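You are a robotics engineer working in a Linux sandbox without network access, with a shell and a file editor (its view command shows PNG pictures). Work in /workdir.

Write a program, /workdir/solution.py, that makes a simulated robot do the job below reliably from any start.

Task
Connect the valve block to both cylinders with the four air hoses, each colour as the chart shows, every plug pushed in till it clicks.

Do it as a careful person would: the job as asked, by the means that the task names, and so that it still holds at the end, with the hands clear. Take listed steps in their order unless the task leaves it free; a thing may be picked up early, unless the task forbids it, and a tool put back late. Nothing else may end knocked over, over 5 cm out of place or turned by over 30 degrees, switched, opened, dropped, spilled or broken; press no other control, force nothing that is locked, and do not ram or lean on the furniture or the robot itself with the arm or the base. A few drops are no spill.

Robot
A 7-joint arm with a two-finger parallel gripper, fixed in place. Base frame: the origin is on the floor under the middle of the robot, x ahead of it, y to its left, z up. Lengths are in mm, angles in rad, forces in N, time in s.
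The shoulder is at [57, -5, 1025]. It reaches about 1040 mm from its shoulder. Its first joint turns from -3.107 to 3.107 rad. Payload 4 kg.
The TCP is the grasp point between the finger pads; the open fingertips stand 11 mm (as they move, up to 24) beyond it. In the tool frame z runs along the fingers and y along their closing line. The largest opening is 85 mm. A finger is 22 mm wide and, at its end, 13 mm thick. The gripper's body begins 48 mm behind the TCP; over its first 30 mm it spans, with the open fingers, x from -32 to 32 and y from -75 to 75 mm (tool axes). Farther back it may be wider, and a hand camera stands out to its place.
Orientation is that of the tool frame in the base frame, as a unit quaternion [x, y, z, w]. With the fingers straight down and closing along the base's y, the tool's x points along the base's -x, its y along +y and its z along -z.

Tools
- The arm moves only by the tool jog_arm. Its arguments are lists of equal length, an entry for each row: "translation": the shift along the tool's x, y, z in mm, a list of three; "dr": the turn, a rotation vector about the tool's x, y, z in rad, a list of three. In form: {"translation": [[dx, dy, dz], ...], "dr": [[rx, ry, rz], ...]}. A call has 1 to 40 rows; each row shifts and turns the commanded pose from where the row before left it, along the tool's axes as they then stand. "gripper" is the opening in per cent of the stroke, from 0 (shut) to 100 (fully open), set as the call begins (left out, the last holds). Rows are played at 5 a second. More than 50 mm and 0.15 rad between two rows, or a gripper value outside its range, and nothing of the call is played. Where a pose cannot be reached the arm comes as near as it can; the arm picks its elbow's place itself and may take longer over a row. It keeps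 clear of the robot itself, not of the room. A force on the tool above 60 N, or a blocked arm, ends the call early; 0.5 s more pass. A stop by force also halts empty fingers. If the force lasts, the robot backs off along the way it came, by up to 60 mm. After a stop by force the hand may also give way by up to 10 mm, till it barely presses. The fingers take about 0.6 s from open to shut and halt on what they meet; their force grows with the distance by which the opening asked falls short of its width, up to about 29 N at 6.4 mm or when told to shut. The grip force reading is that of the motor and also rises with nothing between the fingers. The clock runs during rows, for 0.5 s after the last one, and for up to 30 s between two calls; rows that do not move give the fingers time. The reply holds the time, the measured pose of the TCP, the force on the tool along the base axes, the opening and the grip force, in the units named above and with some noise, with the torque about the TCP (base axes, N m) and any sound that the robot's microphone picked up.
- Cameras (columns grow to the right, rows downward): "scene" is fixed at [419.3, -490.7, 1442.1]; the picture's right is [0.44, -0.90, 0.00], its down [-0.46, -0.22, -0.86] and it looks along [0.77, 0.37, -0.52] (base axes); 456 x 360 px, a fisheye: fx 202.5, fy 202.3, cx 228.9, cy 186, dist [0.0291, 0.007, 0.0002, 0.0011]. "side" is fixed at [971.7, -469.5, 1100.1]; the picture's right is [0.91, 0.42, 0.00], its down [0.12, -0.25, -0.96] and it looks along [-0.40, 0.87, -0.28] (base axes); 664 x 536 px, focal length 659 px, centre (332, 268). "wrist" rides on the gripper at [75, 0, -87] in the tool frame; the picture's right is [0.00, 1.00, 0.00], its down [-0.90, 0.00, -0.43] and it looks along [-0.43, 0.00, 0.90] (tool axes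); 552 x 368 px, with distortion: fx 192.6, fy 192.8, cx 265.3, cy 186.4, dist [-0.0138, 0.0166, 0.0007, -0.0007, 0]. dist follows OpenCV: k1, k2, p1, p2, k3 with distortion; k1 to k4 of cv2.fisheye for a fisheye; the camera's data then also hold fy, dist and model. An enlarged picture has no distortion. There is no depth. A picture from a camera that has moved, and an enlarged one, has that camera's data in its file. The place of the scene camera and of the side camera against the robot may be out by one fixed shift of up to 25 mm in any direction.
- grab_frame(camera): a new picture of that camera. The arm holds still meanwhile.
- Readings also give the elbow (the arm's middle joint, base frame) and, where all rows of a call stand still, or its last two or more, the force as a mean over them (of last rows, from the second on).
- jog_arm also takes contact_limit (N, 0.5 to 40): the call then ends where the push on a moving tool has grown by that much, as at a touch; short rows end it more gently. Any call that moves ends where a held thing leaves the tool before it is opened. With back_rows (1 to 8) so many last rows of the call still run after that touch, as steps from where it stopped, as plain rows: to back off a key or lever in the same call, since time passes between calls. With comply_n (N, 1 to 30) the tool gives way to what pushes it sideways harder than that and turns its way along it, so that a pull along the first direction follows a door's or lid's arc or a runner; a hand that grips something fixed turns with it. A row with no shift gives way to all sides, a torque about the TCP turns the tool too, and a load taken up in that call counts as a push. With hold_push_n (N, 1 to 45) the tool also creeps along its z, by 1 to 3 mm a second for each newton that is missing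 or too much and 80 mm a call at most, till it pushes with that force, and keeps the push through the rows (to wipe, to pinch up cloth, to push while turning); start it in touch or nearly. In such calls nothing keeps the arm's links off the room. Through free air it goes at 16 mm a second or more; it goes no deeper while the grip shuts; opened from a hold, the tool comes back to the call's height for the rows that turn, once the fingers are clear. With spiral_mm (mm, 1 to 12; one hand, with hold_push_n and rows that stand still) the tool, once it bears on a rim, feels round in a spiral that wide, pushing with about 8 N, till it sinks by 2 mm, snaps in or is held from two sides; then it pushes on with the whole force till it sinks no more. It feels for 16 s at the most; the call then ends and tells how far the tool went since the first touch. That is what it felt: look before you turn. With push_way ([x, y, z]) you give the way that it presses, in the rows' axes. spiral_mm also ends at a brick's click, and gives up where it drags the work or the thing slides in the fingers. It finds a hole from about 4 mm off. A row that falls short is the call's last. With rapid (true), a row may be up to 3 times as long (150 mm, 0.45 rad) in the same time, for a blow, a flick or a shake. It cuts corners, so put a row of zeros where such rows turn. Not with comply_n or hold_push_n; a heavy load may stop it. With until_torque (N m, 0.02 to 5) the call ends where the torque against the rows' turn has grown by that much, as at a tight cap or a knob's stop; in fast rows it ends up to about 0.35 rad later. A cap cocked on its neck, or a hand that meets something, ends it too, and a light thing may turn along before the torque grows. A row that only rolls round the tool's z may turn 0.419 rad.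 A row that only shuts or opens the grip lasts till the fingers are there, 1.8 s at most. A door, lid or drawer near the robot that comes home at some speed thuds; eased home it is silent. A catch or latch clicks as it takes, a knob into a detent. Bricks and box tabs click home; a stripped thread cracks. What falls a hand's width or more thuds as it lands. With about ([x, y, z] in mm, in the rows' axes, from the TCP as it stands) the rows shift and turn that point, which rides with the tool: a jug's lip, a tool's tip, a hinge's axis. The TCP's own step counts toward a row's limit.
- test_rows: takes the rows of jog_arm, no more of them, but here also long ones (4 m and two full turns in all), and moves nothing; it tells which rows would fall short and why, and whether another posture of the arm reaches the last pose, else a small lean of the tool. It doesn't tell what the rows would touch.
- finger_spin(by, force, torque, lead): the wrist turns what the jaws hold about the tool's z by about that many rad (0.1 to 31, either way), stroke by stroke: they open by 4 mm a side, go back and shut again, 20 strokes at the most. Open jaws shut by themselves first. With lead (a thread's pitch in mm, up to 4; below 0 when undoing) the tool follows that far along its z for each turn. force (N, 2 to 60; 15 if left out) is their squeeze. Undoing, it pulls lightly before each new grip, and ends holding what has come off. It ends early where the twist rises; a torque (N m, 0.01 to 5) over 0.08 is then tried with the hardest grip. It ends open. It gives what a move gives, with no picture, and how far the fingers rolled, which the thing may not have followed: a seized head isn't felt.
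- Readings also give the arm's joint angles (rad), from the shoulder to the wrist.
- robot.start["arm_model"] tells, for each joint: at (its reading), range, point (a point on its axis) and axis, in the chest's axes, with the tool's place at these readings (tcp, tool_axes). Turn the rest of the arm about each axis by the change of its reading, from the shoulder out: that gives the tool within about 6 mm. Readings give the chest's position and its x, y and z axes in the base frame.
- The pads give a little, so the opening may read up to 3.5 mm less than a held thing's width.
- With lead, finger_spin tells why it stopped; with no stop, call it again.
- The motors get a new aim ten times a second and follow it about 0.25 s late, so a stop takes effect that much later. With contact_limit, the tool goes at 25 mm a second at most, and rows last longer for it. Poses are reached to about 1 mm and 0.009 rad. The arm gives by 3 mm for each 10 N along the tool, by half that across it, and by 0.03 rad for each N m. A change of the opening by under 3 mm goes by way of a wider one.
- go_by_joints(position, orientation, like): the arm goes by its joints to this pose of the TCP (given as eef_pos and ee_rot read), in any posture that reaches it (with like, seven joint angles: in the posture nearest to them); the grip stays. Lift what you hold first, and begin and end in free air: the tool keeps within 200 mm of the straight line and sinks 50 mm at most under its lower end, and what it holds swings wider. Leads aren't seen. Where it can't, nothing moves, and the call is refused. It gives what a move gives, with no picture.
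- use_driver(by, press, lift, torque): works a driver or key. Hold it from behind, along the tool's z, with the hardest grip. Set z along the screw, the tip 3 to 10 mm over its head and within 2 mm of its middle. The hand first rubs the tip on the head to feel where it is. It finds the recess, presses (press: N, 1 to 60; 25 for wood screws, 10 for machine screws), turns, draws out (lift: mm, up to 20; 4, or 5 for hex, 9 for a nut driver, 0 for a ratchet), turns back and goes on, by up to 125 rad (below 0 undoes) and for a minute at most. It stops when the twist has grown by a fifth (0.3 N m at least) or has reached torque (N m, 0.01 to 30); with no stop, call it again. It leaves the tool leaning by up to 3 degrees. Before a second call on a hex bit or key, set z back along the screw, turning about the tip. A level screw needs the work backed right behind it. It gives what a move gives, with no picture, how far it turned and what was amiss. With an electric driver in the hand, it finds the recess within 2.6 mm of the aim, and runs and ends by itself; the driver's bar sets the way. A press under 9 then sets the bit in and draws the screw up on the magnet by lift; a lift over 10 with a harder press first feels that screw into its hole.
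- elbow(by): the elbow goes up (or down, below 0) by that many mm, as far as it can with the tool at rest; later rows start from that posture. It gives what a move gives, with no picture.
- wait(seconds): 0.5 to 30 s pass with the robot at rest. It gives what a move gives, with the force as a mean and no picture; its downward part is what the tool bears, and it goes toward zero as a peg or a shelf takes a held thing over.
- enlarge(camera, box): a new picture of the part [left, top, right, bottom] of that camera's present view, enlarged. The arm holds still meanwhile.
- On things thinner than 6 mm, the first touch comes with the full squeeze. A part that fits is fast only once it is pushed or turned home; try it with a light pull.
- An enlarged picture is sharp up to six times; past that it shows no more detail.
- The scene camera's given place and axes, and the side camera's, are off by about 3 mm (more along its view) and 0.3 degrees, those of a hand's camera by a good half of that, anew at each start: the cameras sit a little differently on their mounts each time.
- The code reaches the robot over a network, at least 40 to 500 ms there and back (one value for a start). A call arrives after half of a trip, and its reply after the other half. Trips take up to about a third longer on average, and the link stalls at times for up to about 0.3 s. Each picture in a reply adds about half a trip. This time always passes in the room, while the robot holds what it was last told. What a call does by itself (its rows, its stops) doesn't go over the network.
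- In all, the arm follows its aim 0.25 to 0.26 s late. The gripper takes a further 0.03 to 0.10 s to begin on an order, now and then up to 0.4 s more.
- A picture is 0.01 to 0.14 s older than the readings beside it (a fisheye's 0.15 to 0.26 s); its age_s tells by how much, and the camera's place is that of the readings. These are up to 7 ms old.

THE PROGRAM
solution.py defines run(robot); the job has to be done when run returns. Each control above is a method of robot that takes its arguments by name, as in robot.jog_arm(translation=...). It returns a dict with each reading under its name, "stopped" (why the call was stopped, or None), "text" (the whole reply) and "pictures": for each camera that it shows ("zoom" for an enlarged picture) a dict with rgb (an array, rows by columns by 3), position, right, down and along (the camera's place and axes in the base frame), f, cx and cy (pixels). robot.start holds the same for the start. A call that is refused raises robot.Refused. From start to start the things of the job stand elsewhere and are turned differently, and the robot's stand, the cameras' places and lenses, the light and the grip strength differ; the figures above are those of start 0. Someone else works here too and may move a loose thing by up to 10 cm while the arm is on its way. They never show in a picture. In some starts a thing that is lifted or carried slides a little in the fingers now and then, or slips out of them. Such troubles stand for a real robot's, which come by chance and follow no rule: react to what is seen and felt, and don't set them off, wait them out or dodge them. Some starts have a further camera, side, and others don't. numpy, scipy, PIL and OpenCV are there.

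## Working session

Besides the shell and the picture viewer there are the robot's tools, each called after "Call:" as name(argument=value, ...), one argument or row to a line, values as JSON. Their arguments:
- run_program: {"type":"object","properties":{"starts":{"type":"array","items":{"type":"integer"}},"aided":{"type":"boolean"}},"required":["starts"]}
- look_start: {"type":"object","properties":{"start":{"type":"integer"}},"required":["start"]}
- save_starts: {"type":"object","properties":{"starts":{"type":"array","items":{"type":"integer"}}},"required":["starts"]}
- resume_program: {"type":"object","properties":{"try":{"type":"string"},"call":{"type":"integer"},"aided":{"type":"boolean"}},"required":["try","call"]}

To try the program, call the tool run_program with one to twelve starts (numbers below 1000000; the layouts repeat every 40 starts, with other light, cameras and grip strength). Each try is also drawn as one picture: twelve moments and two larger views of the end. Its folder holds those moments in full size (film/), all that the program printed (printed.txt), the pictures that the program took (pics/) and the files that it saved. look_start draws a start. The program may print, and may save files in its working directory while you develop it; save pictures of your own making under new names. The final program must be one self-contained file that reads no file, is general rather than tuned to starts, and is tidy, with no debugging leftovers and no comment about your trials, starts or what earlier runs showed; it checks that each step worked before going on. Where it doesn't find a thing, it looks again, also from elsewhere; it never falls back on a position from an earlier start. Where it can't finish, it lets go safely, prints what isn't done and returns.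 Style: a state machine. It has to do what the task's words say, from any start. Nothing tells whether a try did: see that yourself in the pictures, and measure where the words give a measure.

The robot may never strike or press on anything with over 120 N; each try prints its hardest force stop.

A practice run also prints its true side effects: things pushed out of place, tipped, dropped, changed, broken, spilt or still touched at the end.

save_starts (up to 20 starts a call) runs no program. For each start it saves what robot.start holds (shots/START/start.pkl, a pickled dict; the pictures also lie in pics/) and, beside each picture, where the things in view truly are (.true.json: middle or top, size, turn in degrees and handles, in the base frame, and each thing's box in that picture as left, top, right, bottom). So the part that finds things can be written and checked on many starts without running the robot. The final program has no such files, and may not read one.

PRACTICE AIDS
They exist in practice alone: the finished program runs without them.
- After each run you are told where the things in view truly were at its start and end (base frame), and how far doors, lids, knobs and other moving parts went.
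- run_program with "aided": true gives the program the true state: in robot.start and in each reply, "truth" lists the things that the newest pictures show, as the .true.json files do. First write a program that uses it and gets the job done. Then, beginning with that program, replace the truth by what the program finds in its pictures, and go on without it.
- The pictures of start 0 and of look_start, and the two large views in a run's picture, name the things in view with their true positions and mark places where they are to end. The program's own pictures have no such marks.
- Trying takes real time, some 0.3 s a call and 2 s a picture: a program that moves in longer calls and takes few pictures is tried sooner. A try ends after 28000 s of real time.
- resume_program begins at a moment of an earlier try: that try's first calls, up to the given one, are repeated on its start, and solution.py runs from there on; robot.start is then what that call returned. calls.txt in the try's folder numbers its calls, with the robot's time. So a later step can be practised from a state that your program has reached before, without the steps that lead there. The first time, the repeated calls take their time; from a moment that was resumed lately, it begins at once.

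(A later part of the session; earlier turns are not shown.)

Call:
run_program(
  starts=[19,29,30,31,32,34,35,36,39,22,28,33],
)

```text
start 19: the program ran to its end; ended at 792 s after 392 calls; force stops 0; side effects: none; picture: runs/024_start19/film.png
truly, at the start (base frame, mm): red air hose middle [510.0, -414.0, 743.0]; red plug middle [401.0, -342.0, 747.0], turned -91.0 degrees; red plug middle [400.0, -392.0, 747.0], turned -91.0 degrees; blue air hose middle [529.0, 169.0, 744.0]; blue plug middle [404.0, 197.0, 747.0], turned -96.0 degrees; blue plug middle [399.0, 147.0, 747.0], turned -96.0 degrees; yellow air hose middle [431.0, 187.0, 743.0]; yellow plug middle [306.0, 204.0, 747.0], turned -94.0 degrees; yellow plug middle [303.0, 154.0, 747.0], turned -94.0 degrees; green air hose middle [388.0, -581.0, 743.0]; green plug middle [296.0, -489.0, 747.0], turned -124.0 degrees; green plug middle [268.0, -530.0, 747.0], turned -124.0 degrees; hose chart middle [642.0, -158.0, 873.0], turned -92.0 degrees
truly, at the end (base frame, mm): red air hose middle [328.0, 0.0, 760.0]; red plug middle [440.0, 42.0, 780.0], turned 91.0 degrees; red plug middle [439.0, -51.0, 780.0], turned 90.0 degrees; blue air hose middle [327.0, -219.0, 764.0]; blue plug middle [439.0, -338.0, 780.0], turned 90.0 degrees; blue plug middle [440.0, -97.0, 780.0], turned 90.0 degrees; yellow air hose middle [295.0, 16.0, 750.0]; yellow plug middle [335.0, -155.0, 748.0], turned 16.0 degrees; yellow plug middle [439.0, 98.0, 779.0], turned 90.0 degrees; green air hose middle [321.0, -232.0, 758.0]; green plug middle [438.0, -189.0, 780.0], turned 90.0 degrees; green plug middle [440.0, -282.0, 779.0], turned 90.0 degrees; hose chart middle [642.0, -158.0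, 873.0], turned -92.0 degrees
Not done: yellow hose to GRIPPER OPEN, yellow hose to VALVE 3
[13, 5, 2, 2]

start 29: the program ran to its end; ended at 551 s after 275 calls; force stops 0; side effects: none; picture: runs/024_start29/film.png
truly, at the start (base frame, mm): red air hose middle [730.0, 239.0, 743.0]; red plug middle [632.0, 153.0, 747.0], turned -38.0 degrees; red plug middle [672.0, 122.0, 747.0], turned -38.0 degrees; blue air hose middle [154.0, 786.0, 743.0]; blue plug middle [62.0, 695.0, 747.0], turned -34.0 degrees; blue plug middle [103.0, 666.0, 747.0], turned -34.0 degrees; yellow air hose middle [175.0, 657.0, 743.0]; yellow plug middle [52.0, 619.0, 747.0], turned -64.0 degrees; yellow plug middle [74.0, 574.0, 747.0], turned -64.0 degrees; green air hose middle [629.0, 130.0, 746.0]; green plug middle [504.0, 94.0, 747.0], turned -60.0 degrees; green plug middle [529.0, 50.0, 747.0], turned -60.0 degrees
truly, at the end (base frame, mm): red air hose middle [228.0, 429.0, 760.0]; red plug middle [347.0, 487.0, 780.0], turned 135.0 degrees; red plug middle [281.0, 553.0, 780.0], turned 135.0 degrees; blue air hose middle [383.0, 291.0, 764.0]; blue plug middle [550.0, 284.0, 780.0], turned 135.0 degrees; blue plug middle [379.0, 454.0, 780.0], turned 135.0 degrees; yellow air hose middle [248.0, 428.0, 759.0]; yellow plug middle [412.0, 422.0, 780.0], turned 134.0 degrees; yellow plug middle [241.0, 592.0, 780.0], turned 135.0 degrees; green air hose middle [384.0, 274.0, 759.0]; green plug middle [510.0, 324.0, 780.0], turned 135.0 degrees; green plug middle [444.0, 389.0, 780.0], turned 135.0 degrees; hose chart middle [583.0, 656.0, 873.0], turned -42.0 degrees
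All four hoses are connected as the chart shows.
[2, 2, 2, 2]

start 30: the program ran to its end; ended at 902 s after 454 calls; force stops 0; side effects: none; picture: runs/024_start30/film.png
truly, at the start (base frame, mm): red air hose middle [615.0, 305.0, 743.0]; red plug middle [510.0, 320.0, 747.0], turned -25.0 degrees; red plug middle [555.0, 298.0, 747.0], turned -25.0 degrees; blue air hose middle [144.0, 725.0, 743.0]; blue plug middle [18.0, 693.0, 747.0], turned -66.0 degrees; blue plug middle [36.0, 656.0, 747.0], turned -67.0 degrees; yellow air hose middle [206.0, 625.0, 743.0]; yellow plug middle [128.0, 524.0, 747.0], turned -27.0 degrees; yellow plug middle [169.0, 497.0, 747.0], turned -25.0 degrees; green air hose middle [755.0, 195.0, 743.0]; green plug middle [640.0, 132.0, 747.0], turned -50.0 degrees; green plug middle [672.0, 93.0, 747.0], turned -50.0 degrees
truly, at the end (base frame, mm): red air hose middle [305.0, 497.0, 762.0]; red plug middle [316.0, 588.0, 780.0], turned 135.0 degrees; red plug middle [382.0, 523.0, 780.0], turned -47.0 degrees; blue air hose middle [419.0, 327.0, 763.0]; blue plug middle [585.0, 319.0, 780.0], turned 135.0 degrees; blue plug middle [415.0, 490.0, 780.0], turned 135.0 degrees; yellow air hose middle [283.0, 465.0, 759.0]; yellow plug middle [447.0, 458.0, 780.0], turned 134.0 degrees; yellow plug middle [277.0, 628.0, 780.0], turned 135.0 degrees; green air hose middle [423.0, 304.0, 758.0]; green plug middle [545.0, 359.0, 780.0], turned 135.0 degrees; green plug middle [480.0, 425.0, 780.0], turned 135.0 degrees; hose chart middle [683.0, 587.0, 873.0], turned -55.0 degrees
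All four hoses are connected as the chart shows.
[12, 6, 2, 2]

start 31: the program ran to its end; ended at 615 s after 260 calls; force stops 0; side effects: none; picture: runs/024_start31/film.png
truly, at the start (base frame, mm): red air hose middle [726.0, 225.0, 743.0]; red plug middle [596.0, 217.0, 747.0], turned -75.0 degrees; red plug middle [609.0, 169.0, 747.0], turned -75.0 degrees; blue air hose middle [236.0, 737.0, 743.0]; blue plug middle [105.0, 735.0, 747.0], turned -78.0 degrees; blue plug middle [117.0, 686.0, 747.0], turned -78.0 degrees; yellow air hose middle [186.0, 558.0, 743.0]; yellow plug middle [82.0, 483.0, 747.0], turned -44.0 degrees; yellow plug middle [118.0, 448.0, 747.0], turned -44.0 degrees; green air hose middle [651.0, 180.0, 749.0]; green plug middle [592.0, 64.0, 747.0], turned -15.0 degrees; green plug middle [640.0, 51.0, 747.0], turned -15.0 degrees
truly, at the end (base frame, mm): red air hose middle [232.0, 434.0, 761.0]; red plug middle [281.0, 553.0, 780.0], turned 135.0 degrees; red plug middle [346.0, 486.0, 780.0], turned 135.0 degrees; blue air hose middle [383.0, 290.0, 767.0]; blue plug middle [550.0, 284.0, 780.0], turned 134.0 degrees; blue plug middle [379.0, 455.0, 780.0], turned 135.0 degrees; yellow air hose middle [247.0, 428.0, 758.0]; yellow plug middle [412.0, 422.0, 780.0], turned 134.0 degrees; yellow plug middle [241.0, 592.0, 780.0], turned 136.0 degrees; green air hose middle [387.0, 269.0, 761.0]; green plug middle [510.0, 323.0, 780.0], turned 135.0 degrees; green plug middle [444.0, 389.0, 780.0], turned 135.0 degrees
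All four hoses are connected as the chart shows.
[2, 2, 2, 2]

start 32: the program ran to its end; ended at 608 s after 282 calls; force stops 0; side effects: none; picture: runs/024_start32/film.png
truly, at the start (base frame, mm): red air hose middle [688.0, 133.0, 743.0]; red plug middle [563.0, 97.0, 747.0], turned -63.0 degrees; red plug middle [586.0, 52.0, 747.0], turned -63.0 degrees; blue air hose middle [180.0, 763.0, 743.0]; blue plug middle [98.0, 662.0, 747.0], turned -28.0 degrees; blue plug middle [142.0, 638.0, 747.0], turned -28.0 degrees; yellow air hose middle [193.0, 516.0, 743.0]; yellow plug middle [73.0, 476.0, 747.0], turned -68.0 degrees; yellow plug middle [92.0, 430.0, 747.0], turned -68.0 degrees; green air hose middle [654.0, 35.0, 743.0]; green plug middle [535.0, -18.0, 747.0], turned -55.0 degrees; green plug middle [564.0, -59.0, 747.0], turned -55.0 degrees
truly, at the end (base frame, mm): red air hose middle [263.0, 323.0, 760.0]; red plug middle [382.0, 381.0, 780.0], turned 135.0 degrees; red plug middle [316.0, 447.0, 780.0], turned 135.0 degrees; blue air hose middle [418.0, 185.0, 764.0]; blue plug middle [585.0, 178.0, 780.0], turned 135.0 degrees; blue plug middle [415.0, 348.0, 780.0], turned 135.0 degrees; yellow air hose middle [287.0, 319.0, 759.0]; yellow plug middle [447.0, 316.0, 780.0], turned 135.0 degrees; yellow plug middle [277.0, 486.0, 780.0], turned 136.0 degrees; green air hose middle [423.0, 163.0, 758.0]; green plug middle [545.0, 218.0, 780.0], turned 135.0 degrees; green plug middle [480.0, 283.0, 780.0], turned 135.0 degrees; hose chart middle [674.0, 459.0, 873.0], turned -49.0 degrees
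All four hoses are connected as the chart shows.
[2, 2, 2, 2]

start 34: the program ran to its end; ended at 581 s after 266 calls; force stops 0; side effects: none; picture: runs/024_start34/film.png
truly, at the start (base frame, mm): red air hose middle [566.0, -261.0, 743.0]; red plug middle [437.0, -234.0, 747.0], turned -89.0 degrees; red plug middle [438.0, -284.0, 747.0], turned -89.0 degrees; blue air hose middle [572.0, 379.0, 743.0]; blue plug middle [468.0, 458.0, 747.0], turned -116.0 degrees; blue plug middle [446.0, 413.0, 747.0], turned -116.0 degrees; yellow air hose middle [433.0, 299.0, 743.0]; yellow plug middle [316.0, 347.0, 747.0], turned -102.0 degrees; yellow plug middle [306.0, 298.0, 747.0], turned -102.0 degrees; green air hose middle [473.0, -318.0, 743.0]; green plug middle [347.0, -279.0, 747.0], turned -90.0 degrees; green plug middle [346.0, -329.0, 747.0], turned -90.0 degrees
truly, at the end (base frame, mm): red air hose middle [364.0, 145.0, 759.0]; red plug middle [490.0, 99.0, 780.0], turned 90.0 degrees; red plug middle [489.0, 192.0, 780.0], turned 90.0 degrees; blue air hose middle [377.0, -64.0, 764.0]; blue plug middle [490.0, -188.0, 779.0], turned 90.0 degrees; blue plug middle [489.0, 53.0, 780.0], turned 90.0 degrees; yellow air hose middle [378.0, 127.0, 758.0]; yellow plug middle [489.0, 7.0, 780.0], turned 90.0 degrees; yellow plug middle [490.0, 248.0, 780.0], turned 90.0 degrees; green air hose middle [366.0, -72.0, 758.0]; green plug middle [490.0, -132.0, 780.0], turned 90.0 degrees; green plug middle [490.0, -39.0, 780.0], turned 90.0 degrees; hose chart middle [803.0, -25.0, 873.0], turned -91.0 degrees
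All four hoses are connected as the chart shows.
[2, 2, 2, 2]

start 35: the program ran to its end; ended at 1660 s after 747 calls; force stops 0; side effects: none; picture: runs/024_start35/film.png
truly, at the start (base frame, mm): red air hose middle [538.0, -374.0, 743.0]; red plug middle [435.0, -292.0, 747.0], turned -113.0 degrees; red plug middle [415.0, -338.0, 747.0], turned -113.0 degrees; blue air hose middle [509.0, 350.0, 743.0]; blue plug middle [393.0, 410.0, 747.0], turned -107.0 degrees; blue plug middle [379.0, 362.0, 747.0], turned -107.0 degrees; yellow air hose middle [480.0, 204.0, 743.0]; yellow plug middle [356.0, 185.0, 747.0], turned -78.0 degrees; yellow plug middle [366.0, 136.0, 747.0], turned -78.0 degrees; green air hose middle [446.0, -539.0, 743.0]; green plug middle [359.0, -442.0, 747.0], turned -127.0 degrees; green plug middle [329.0, -481.0, 747.0], turned -127.0 degrees; hose chart middle [743.0, -80.0, 873.0], turned -82.0 degrees
truly, at the end (base frame, mm): red air hose middle [364.0, 53.0, 759.0]; red plug middle [488.0, -1.0, 779.0], turned 90.0 degrees; red plug middle [490.0, 92.0, 780.0], turned 90.0 degrees; blue air hose middle [376.0, -167.0, 765.0]; blue plug middle [490.0, -288.0, 780.0], turned 89.0 degrees; blue plug middle [490.0, -47.0, 780.0], turned 90.0 degrees; yellow air hose middle [379.0, 22.0, 758.0]; yellow plug middle [490.0, -93.0, 780.0], turned 89.0 degrees; yellow plug middle [490.0, 148.0, 780.0], turned 91.0 degrees; green air hose middle [364.0, -184.0, 759.0]; green plug middle [490.0, -232.0, 780.0], turned 90.0 degrees; green plug middle [490.0, -139.0, 780.0], turned 90.0 degrees; hose chart middle [743.0, -80.0, 873.0], turned -82.0 degrees
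Not done: green hose to STAGE UP, blue hose to STAGE DOWN
[11, 2, 13, 13]

start 36: the program ran to its end; ended at 796 s after 379 calls; force stops 0; side effects: none; picture: runs/024_start36/film.png
truly, at the start (base frame, mm): red air hose middle [478.0, -132.0, 771.0]; red plug middle [365.0, -158.0, 747.0], turned -76.0 degrees; red plug middle [380.0, -208.0, 747.0], turned -74.0 degrees; blue air hose middle [627.0, 508.0, 743.0]; blue plug middle [499.0, 534.0, 747.0], turned -90.0 degrees; blue plug middle [499.0, 484.0, 747.0], turned -91.0 degrees; yellow air hose middle [555.0, 393.0, 743.0]; yellow plug middle [425.0, 402.0, 747.0], turned -83.0 degrees; yellow plug middle [431.0, 352.0, 747.0], turned -83.0 degrees; green air hose middle [466.0, -290.0, 743.0]; green plug middle [336.0, -276.0, 747.0], turned -86.0 degrees; green plug middle [340.0, -326.0, 747.0], turned -86.0 degrees
truly, at the end (base frame, mm): red air hose middle [366.0, 138.0, 772.0]; red plug middle [490.0, 99.0, 780.0], turned 90.0 degrees; red plug middle [490.0, 192.0, 780.0], turned 91.0 degrees; blue air hose middle [377.0, -65.0, 764.0]; blue plug middle [490.0, -188.0, 780.0], turned 89.0 degrees; blue plug middle [490.0, 53.0, 780.0], turned 90.0 degrees; yellow air hose middle [379.0, 127.0, 760.0]; yellow plug middle [490.0, 7.0, 780.0], turned 90.0 degrees; yellow plug middle [490.0, 248.0, 780.0], turned 91.0 degrees; green air hose middle [364.0, -84.0, 758.0]; green plug middle [488.0, -132.0, 780.0], turned 90.0 degrees; green plug middle [489.0, -39.0, 780.0], turned 90.0 degrees; hose chart middle [748.0, -50.0, 873.0], turned -86.0 degrees
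Not done: yellow hose to GRIPPER OPEN
[12, 2, 2, 2]

start 39: the program ran to its end; ended at 572 s after 277 calls; force stops 0; side effects: none; picture: runs/024_start39/film.png
truly, at the start (base frame, mm): red air hose middle [466.0, -343.0, 743.0]; red plug middle [355.0, -270.0, 747.0], turned -85.0 degrees; red plug middle [359.0, -320.0, 747.0], turned -85.0 degrees; blue air hose middle [515.0, 350.0, 743.0]; blue plug middle [387.0, 371.0, 747.0], turned -88.0 degrees; blue plug middle [388.0, 321.0, 747.0], turned -88.0 degrees; yellow air hose middle [585.0, 295.0, 743.0]; yellow plug middle [456.0, 286.0, 747.0], turned -75.0 degrees; yellow plug middle [468.0, 238.0, 747.0], turned -75.0 degrees; green air hose middle [462.0, -627.0, 743.0]; green plug middle [379.0, -527.0, 747.0], turned -130.0 degrees; green plug middle [347.0, -565.0, 747.0], turned -130.0 degrees
truly, at the end (base frame, mm): red air hose middle [324.0, 81.0, 761.0]; red plug middle [439.0, -1.0, 780.0], turned 90.0 degrees; red plug middle [440.0, 92.0, 780.0], turned 91.0 degrees; blue air hose middle [327.0, -165.0, 763.0]; blue plug middle [440.0, -288.0, 780.0], turned 90.0 degrees; blue plug middle [440.0, -47.0, 780.0], turned 91.0 degrees; yellow air hose middle [328.0, 27.0, 758.0]; yellow plug middle [439.0, -93.0, 780.0], turned 90.0 degrees; yellow plug middle [439.0, 148.0, 780.0], turned 91.0 degrees; green air hose middle [315.0, -183.0, 757.0]; green plug middle [440.0, -232.0, 779.0], turned 90.0 degrees; green plug middle [440.0, -139.0, 780.0], turned 90.0 degrees
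All four hoses are connected as the chart shows.
[2, 2, 2, 2]

start 22: the program ran to its end; ended at 610 s after 306 calls; force stops 0; side effects: none; picture: runs/024_start22/film.png
truly, at the start (base frame, mm): red air hose middle [431.0, -195.0, 743.0]; red plug middle [342.0, -132.0, 747.0], turned -59.0 degrees; red plug middle [368.0, -175.0, 747.0], turned -59.0 degrees; blue air hose middle [548.0, 498.0, 743.0]; blue plug middle [419.0, 515.0, 747.0], turned -87.0 degrees; blue plug middle [422.0, 465.0, 747.0], turned -87.0 degrees; yellow air hose middle [423.0, 331.0, 743.0]; yellow plug middle [315.0, 392.0, 747.0], turned -119.0 degrees; yellow plug middle [291.0, 349.0, 747.0], turned -119.0 degrees; green air hose middle [396.0, -314.0, 743.0]; green plug middle [286.0, -243.0, 747.0], turned -112.0 degrees; green plug middle [267.0, -290.0, 747.0], turned -112.0 degrees
truly, at the end (base frame, mm): red air hose middle [366.0, 215.0, 766.0]; red plug middle [440.0, 99.0, 780.0], turned 90.0 degrees; red plug middle [440.0, 192.0, 780.0], turned 90.0 degrees; blue air hose middle [327.0, -66.0, 764.0]; blue plug middle [438.0, -188.0, 780.0], turned 90.0 degrees; blue plug middle [440.0, 53.0, 780.0], turned 90.0 degrees; yellow air hose middle [330.0, 122.0, 757.0]; yellow plug middle [440.0, 7.0, 780.0], turned 89.0 degrees; yellow plug middle [439.0, 248.0, 780.0], turned 91.0 degrees; green air hose middle [315.0, -83.0, 759.0]; green plug middle [440.0, -132.0, 780.0], turned 90.0 degrees; green plug middle [440.0, -39.0, 780.0], turned 90.0 degrees; hose chart middle [690.0, 3.0, 873.0], turned -95.0 degrees
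All four hoses are connected as the chart shows.
[5, 2, 2, 2]

start 28: the program ran to its end; ended at 988 s after 455 calls; force stops 0; side effects: none; picture: runs/024_start28/film.png
truly, at the start (base frame, mm): red air hose middle [507.0, -339.0, 743.0]; red plug middle [426.0, -253.0, 747.0], turned -73.0 degrees; red plug middle [441.0, -300.0, 747.0], turned -73.0 degrees; blue air hose middle [585.0, 274.0, 743.0]; blue plug middle [496.0, 370.0, 747.0], turned -126.0 degrees; blue plug middle [467.0, 330.0, 747.0], turned -126.0 degrees; yellow air hose middle [514.0, 90.0, 800.0]; yellow plug middle [449.0, 175.0, 747.0], turned -114.0 degrees; yellow plug middle [428.0, 129.0, 747.0], turned -114.0 degrees; green air hose middle [625.0, -513.0, 743.0]; green plug middle [498.0, -481.0, 747.0], turned -93.0 degrees; green plug middle [496.0, -531.0, 747.0], turned -93.0 degrees
truly, at the end (base frame, mm): red air hose middle [401.0, 109.0, 763.0]; red plug middle [490.0, -1.0, 780.0], turned 90.0 degrees; red plug middle [490.0, 92.0, 780.0], turned 91.0 degrees; blue air hose middle [377.0, -163.0, 765.0]; blue plug middle [490.0, -288.0, 780.0], turned 90.0 degrees; blue plug middle [490.0, -47.0, 780.0], turned 90.0 degrees; yellow air hose middle [390.0, 42.0, 767.0]; yellow plug middle [490.0, -93.0, 780.0], turned 89.0 degrees; yellow plug middle [489.0, 148.0, 780.0], turned 90.0 degrees; green air hose middle [350.0, -221.0, 750.0]; green plug middle [412.0, -384.0, 748.0], turned 34.0 degrees; green plug middle [489.0, -139.0, 780.0], turned 91.0 degrees; hose chart middle [783.0, -202.0, 873.0], turned -93.0 degrees
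Not done: green hose to VALVE 4, green hose to STAGE UP
[4, 3, 13, 2]

start 33: the program ran to its end; ended at 726 s after 317 calls; force stops 0; side effects: none; picture: runs/024_start33/film.png
truly, at the start (base frame, mm): red air hose middle [453.0, 359.0, 815.0]; red plug middle [417.0, 289.0, 747.0], turned -29.0 degrees; red plug middle [461.0, 266.0, 747.0], turned -29.0 degrees; blue air hose middle [3.0, 724.0, 743.0]; blue plug middle [-93.0, 635.0, 747.0], turned -36.0 degrees; blue plug middle [-52.0, 606.0, 747.0], turned -36.0 degrees; yellow air hose middle [76.0, 620.0, 743.0]; yellow plug middle [32.0, 497.0, 747.0], turned -9.0 degrees; yellow plug middle [82.0, 490.0, 747.0], turned -9.0 degrees; green air hose middle [614.0, 200.0, 743.0]; green plug middle [521.0, 109.0, 747.0], turned -35.0 degrees; green plug middle [562.0, 80.0, 747.0], turned -35.0 degrees
truly, at the end (base frame, mm): red air hose middle [204.0, 415.0, 798.0]; red plug middle [276.0, 487.0, 780.0], turned 134.0 degrees; red plug middle [210.0, 553.0, 780.0], turned 135.0 degrees; blue air hose middle [312.0, 291.0, 765.0]; blue plug middle [479.0, 284.0, 780.0], turned 135.0 degrees; blue plug middle [309.0, 454.0, 780.0], turned 135.0 degrees; yellow air hose middle [176.0, 429.0, 760.0]; yellow plug middle [341.0, 422.0, 780.0], turned 134.0 degrees; yellow plug middle [170.0, 592.0, 780.0], turned 135.0 degrees; green air hose middle [317.0, 269.0, 759.0]; green plug middle [440.0, 324.0, 780.0], turned 135.0 degrees; green plug middle [374.0, 390.0, 780.0], turned 135.0 degrees
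All four hoses are connected as the chart shows.
[2, 4, 2, 2]
```

```bash
cd /workdir; python3 ls.py 024 | cut -c1-210
```

```text
# 024_start19 t 792 13 tries
   t55 y0 [-139.0 277.5 8.6] h176 s-1 m0.11 g29/15 c0.00 l0.08 H ok17.2 !MISS 17.17 [-7.9 -0.6 -11.7] True held [-2.4 -2.1 20.3] [-100.0 0.2 -2.7] 0.17
   t129 I 0:-1 !REGRASP !MISS 13.87 [-20.7 2.1 3.1] False held [-2.4 -2.1 20.3] [-100.0 0.2 -2.7] 0.17
   t175 I 0:-1 !REGRASP !MISS 13.86 [-20.4 2.5 2.2] False held [-2.4 -2.1 20.3] [-100.0 0.2 -2.7] 0.17
   t221 I 0:-1 !REGRASP !MISS 13.60 [-20.9 2.1 2.7] False held [-2.4 -2.1 20.3] [-100.0 0.2 -2.7] 0.17
   t269 I 0:-1 !REGRASP !MISS 13.70 [-19.5 2.3 1.9] False held [-2.4 -2.1 20.3] [-100.0 0.2 -2.7] 0.17
   t400 r1 [-139.7 237.3 9.9] h111 s-9 m0.13 g29/15 c0.00 C !MISS 11.80 [-21.9 -0.6 3.9] False held [-2.3 -2.0 16.4] [-99.7 0.6 7.4] 0.28
   t463 I 1:-6 !REGRASP ok13.4
# 024_start22 t 610 9 tries
   t42 y4 [-129.7 357.7 7.7] h151 s0 m0.09 g29/15 c0.00 l0.10 H !MISS 11.36 [-22.0 0.7 1.5] False held [1.3 1.6 19.7] [-100.0 -0.4 3.0] 0.22
   t102 I 4:-4 !REGRASP ok12.8
# 024_start28 t 988 15 tries
   t56 y4 [-43.9 242.5 8.2] h156 s-0 m0.10 g29/15 c0.70 .touch !SHIFT P([-82.9 262.2 23.7] -24 l0.00) !stop
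   t96 y4 [-73.7 251.1 9.1] h167 s10 m0.10 g29/15 c0.70 .touch !SHIFT P([-74.4 252.0 23.8] -13 l0.00) !stop
   t284 r2 [-67.9 -179.7 6.2] h-163 s1 m0.10 g29/15 c0.70 !SHIFT P([-83.6 -159.9 25.9] -343 l0.00)
   t475 g5 [2.0 -460.5 5.9] h177 s1 m0.09 g29/15 c0.00 l0.12 H !MISS 1.41 [0.9 -0.7 0.9] False held [-0.1 -1.1 15.6] [-98.9 -0.0 15.0] 0.19 ok14.1 !MISS 14.07 [-9.0 -2.1 -7.9] True held [0.9 -0.9 13.8] [-99.3 0
   t577 I 0:-1 1:-1 2:-1 4:-1 5:-3 !REGRASP !MISS 13.79 [-19.0 -0.4 1.0] False held [0.9 -0.9 13.8] [-99.3 0.3 12.1] 0.19
   t637 I 0:-1 1:-1 2:-1 4:-1 5:-2 !REGRASP !MISS 13.46 [-18.1 0.7 0.6] False held [0.9 -0.9 13.8] [-99.3 0.3 12.1] 0.19
   t696 I 0:-1 1:-1 2:-2 4:-2 5:-2 !REGRASP !MISS 14.29 [-18.3 1.1 0.6] False held [0.9 -0.9 13.8] [-99.3 0.3 12.1] 0.19
   t753 I 0:-2 1:-1 2:-1 4:-1 5:-2 !REGRASP !MISS 14.02 [-17.7 0.1 2.5] False held [0.9 -0.9 13.8] [-99.3 0.3 12.1] 0.19
# 024_start29 t 551 8 tries
# 024_start30 t 902 14 tries
   t49 y4 [-181.2 253.8 9.3] h-162 s-1 m0.11 g29/15 c0.00 l0.08 H !PUT_DOWN held [-4.0 -0.2 21.5] [-99.9 -0.4 -4.3] 0.22
   t97 y4 [-55.2 -21.7 8.0] h-12 s-6 m0.11 g29/15 c0.00 H !MISS 12.05 [-26.0 -0.4 3.1] False held [0.9 -0.2 19.2] [-100.0 0.1 2.1] 0.18
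   t176 I 4:-5 !REGRASP ok13.8
   t218 y0 [-113.4 187.4 7.8] h54 s-0 m0.11 g29/15 c0.00 l0.10 C ok18.4 !MISS 18.38 [-11.1 1.6 -6.5] True held [-2.8 0.5 21.5] [-100.0 0.1 1.6] 0.18
   t287 I 0:-2 !REGRASP !MISS 13.28 [-23.2 -3.5 4.5] False held [-2.8 0.5 21.5] [-100.0 0.1 1.6] 0.18 !MISS 12.32 [-23.0 -5.0 2.2] False held [-4.4 -0.2 19.6] [-100.0 0.7 -2.3] 0.19
   t355 I 0:-4 !REGRASP ok13.5
   t464 r2 [-50.2 -36.1 4.7] h-110 s0 m0.00 g18/4 c2.15 !SHIFT P([-110.7 16.5 25.8] -52 l0.00) !stop
   t525 r2 [-110.5 -55.8 7.6] h167 s-7 m0.12 g29/15 c0.00 C !MISS 13.46 [-24.0 -1.7 3.0] False held [-5.2 0.2 17.9] [-99.5 -1.1 9.7] 0.29
   t585 I 0:-0 1:-1 2:-3 !REGRASP ok13.2
# 024_start31 t 615 8 tries
# 024_start32 t 608 8 tries
# 024_start33 t 726 10 tries
   t182 r1 [-29.3 -216.9 6.7] h-164 s1 m0.10 g29/15 c0.79 !SHIFT P([-92.3 -238.6 23.8] -344 l0.00) !stop
   t228 r1 [-85.3 -234.6 7.2] h-173 s16 m0.11 g29/15 c0.70 !SHIFT P([-85.2 -274.6 24.5] -353 l0.00)
# 024_start34 t 581 8 tries
runs/024_start35 refused P([-40.0 58.5 280.0] -180 l0.00) it found no way there; nothing moved
# 024_start35 t 1659 22 tries
   t132 y0 [-108.5 138.9 7.5] h39 s-3 m0.10 g29/15 c0.00 l0.05 C !MISS 7.22 [-31.2 -3.7 4.2] False held [-2.0 5.6 19.6] [-99.7 -2.6 6.7] 0.17 ok20.6 !MISS 20.62 [-9.8 7.9 -8.7] True held [-1.9 5.6 18.5] [-99.7 
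   t228 I 0:0 !REGRASP !MISS 14.95 [-17.5 -0.9 2.9] False held [-1.9 5.6 18.5] [-99.7 -2.6 7.7] 0.17
   t280 I 0:0 !REGRASP !MISS 14.36 [-18.0 -0.9 2.9] False held [-1.9 5.6 18.5] [-99.7 -2.6 7.7] 0.17
   t338 I 0:0 !REGRASP !MISS 14.94 [-17.9 -1.6 2.8] False held [-1.9 5.6 18.5] [-99.7 -2.6 7.7] 0.17 !MISS 11.96 [-32.7 0.1 -3.6] False held [-8.0 5.6 16.6] [-99.4 -2.7 10.4] 0.16 ok21.4
   t588 g5 [-169.0 -413.0 5.3] h141 s-2 m0.09 g29/15 c0.00 l0.07 H !MISS 21.06 [-27.2 1.0 -3.2] False held [-1.2 5.6 17.5] [-100.0 -2.2 -0.6] 0.19 !PUT_DOWN held [5.1 5.6 17.2] [-96.7 -3.7 25.0] 0.31 !stop
   t770 g6 [-126.3 -300.9 6.1] h-62 s-2 m0.10 g29/15 c0.00 l0.06 C !MISS 14.56 [-31.8 0.2 -2.2] False held [-2.3 5.5 17.7] [-99.7 -3.0 7.8] 0.20 !PUT_DOWN held [5.7 5.6 17.4] [-99.4 -2.8 10.4] 0.26
   t857 g6 [-59.0 -172.1 7.7] h-21 s-3 m0.10 g29/15 c0.00 l0.06 C ok17.8 !MISS 17.84 [-12.0 3.4 -5.0] True held [-2.5 5.6 17.1] [-99.3 -3.4 11.5] 0.18
   t933 I 0:0 1:-1 2:-1 4:-1 5:-2 6:-2 !REGRASP !MISS 13.53 [-21.0 0.6 5.6] False held [-2.5 5.6 17.1] [-99.3 -3.4 11.5] 0.18
   t997 I 0:1 1:-1 2:-1 4:-1 5:-2 6:-2 !REGRASP !MISS 13.05 [-21.2 0.3 3.7] False held [-2.5 5.6 17.1] [-99.3 -3.4 11.5] 0.18
   t1060 I 0:1 1:-0 2:-1 4:-1 5:-2 6:-2 !REGRASP !MISS 13.24 [-19.9 1.0 3.4] False held [-2.5 5.6 17.1] [-99.3 -3.4 11.5] 0.18
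   t1144 b3 [-114.1 431.9 5.4] h162 s-3 m0.11 g29/15 c0.00 l0.06 H !MISS 22.83 [-26.5 0.1 -2.7] False held [-1.4 5.2 20.6] [-99.5 -3.2 9.1] 0.29 !PUT_DOWN held [5.3 5.3 20.4] [-79.0 -4.2 61.2] 0.29 !stop
   t1240 b3 [-93.7 60.6 8.9] h22 s-9 m0.11 g18/4 c1.75 !SHIFT P([-102.2 43.3 22.9] -363 l0.00)
   t1369 b7 [-113.5 -221.3 7.3] h-60 s-7 m0.12 g29/15 c0.00 C ok20.7 !MISS 20.67 [-12.6 3.5 -6.1] True held [-0.9 5.7 14.8] [-99.2 -3.5 11.9] 0.25
   t1447 I 0:0 1:-1 2:-1 3:-0 4:-1 5:-2 7:-3 !REGRASP !MISS 12.52 [-23.6 1.4 4.8] False held [-0.9 5.7 14.8] [-99.2 -3.5 11.9] 0.25
   t1513 I 0:1 1:-0 2:-1 3:-1 4:-1 5:-2 7:-2 !REGRASP !MISS 12.38 [-23.3 0.3 2.5] False held [-0.9 5.7 14.8] [-99.2 -3.5 11.9] 0.25
   t1576 I 0:0 1:-1 2:-1 3:-0 4:-1 5:-2 7:-3 !REGRASP !MISS 11.82 [-22.1 1.2 3.2] False held [-0.9 5.7 14.8] [-99.2 -3.5 11.9] 0.25
# 024_start36 t 796 13 tries
   t48 y4 [-67.4 373.0 7.8] h-173 s-1 m0.11 g29/15 c0.00 l0.09 H !PUT_DOWN held [-2.3 -0.0 22.0] [-100.0 -0.5 -0.0] 0.22
   t95 y4 [-56.8 -20.3 7.0] h-13 s-5 m0.13 g29/15 c0.00 l0.01 H !MISS 11.83 [-22.5 -0.4 2.2] False held [-0.1 0.2 20.0] [-100.0 -0.4 0.3] 0.23
   t169 I 4:-6 !REGRASP ok13.1
   t214 y0 [-124.5 198.7 7.4] h59 s-1 m0.11 g29/15 c0.00 l0.09 C ok20.7 !MISS 20.71 [-10.5 2.8 -7.7] True held [-0.7 0.0 20.7] [-99.9 0.5 4.7] 0.22
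   t280 I 0:-3 !REGRASP !MISS 13.05 [-20.0 -0.8 2.5] False held [-0.7 0.0 20.7] [-99.9 0.5 4.7] 0.22
   t326 I 0:-1 !REGRASP !MISS 13.15 [-20.6 -0.5 2.3] False held [-0.7 0.0 20.7] [-99.9 0.5 4.7] 0.22
# 024_start39 t 572 8 tries
```

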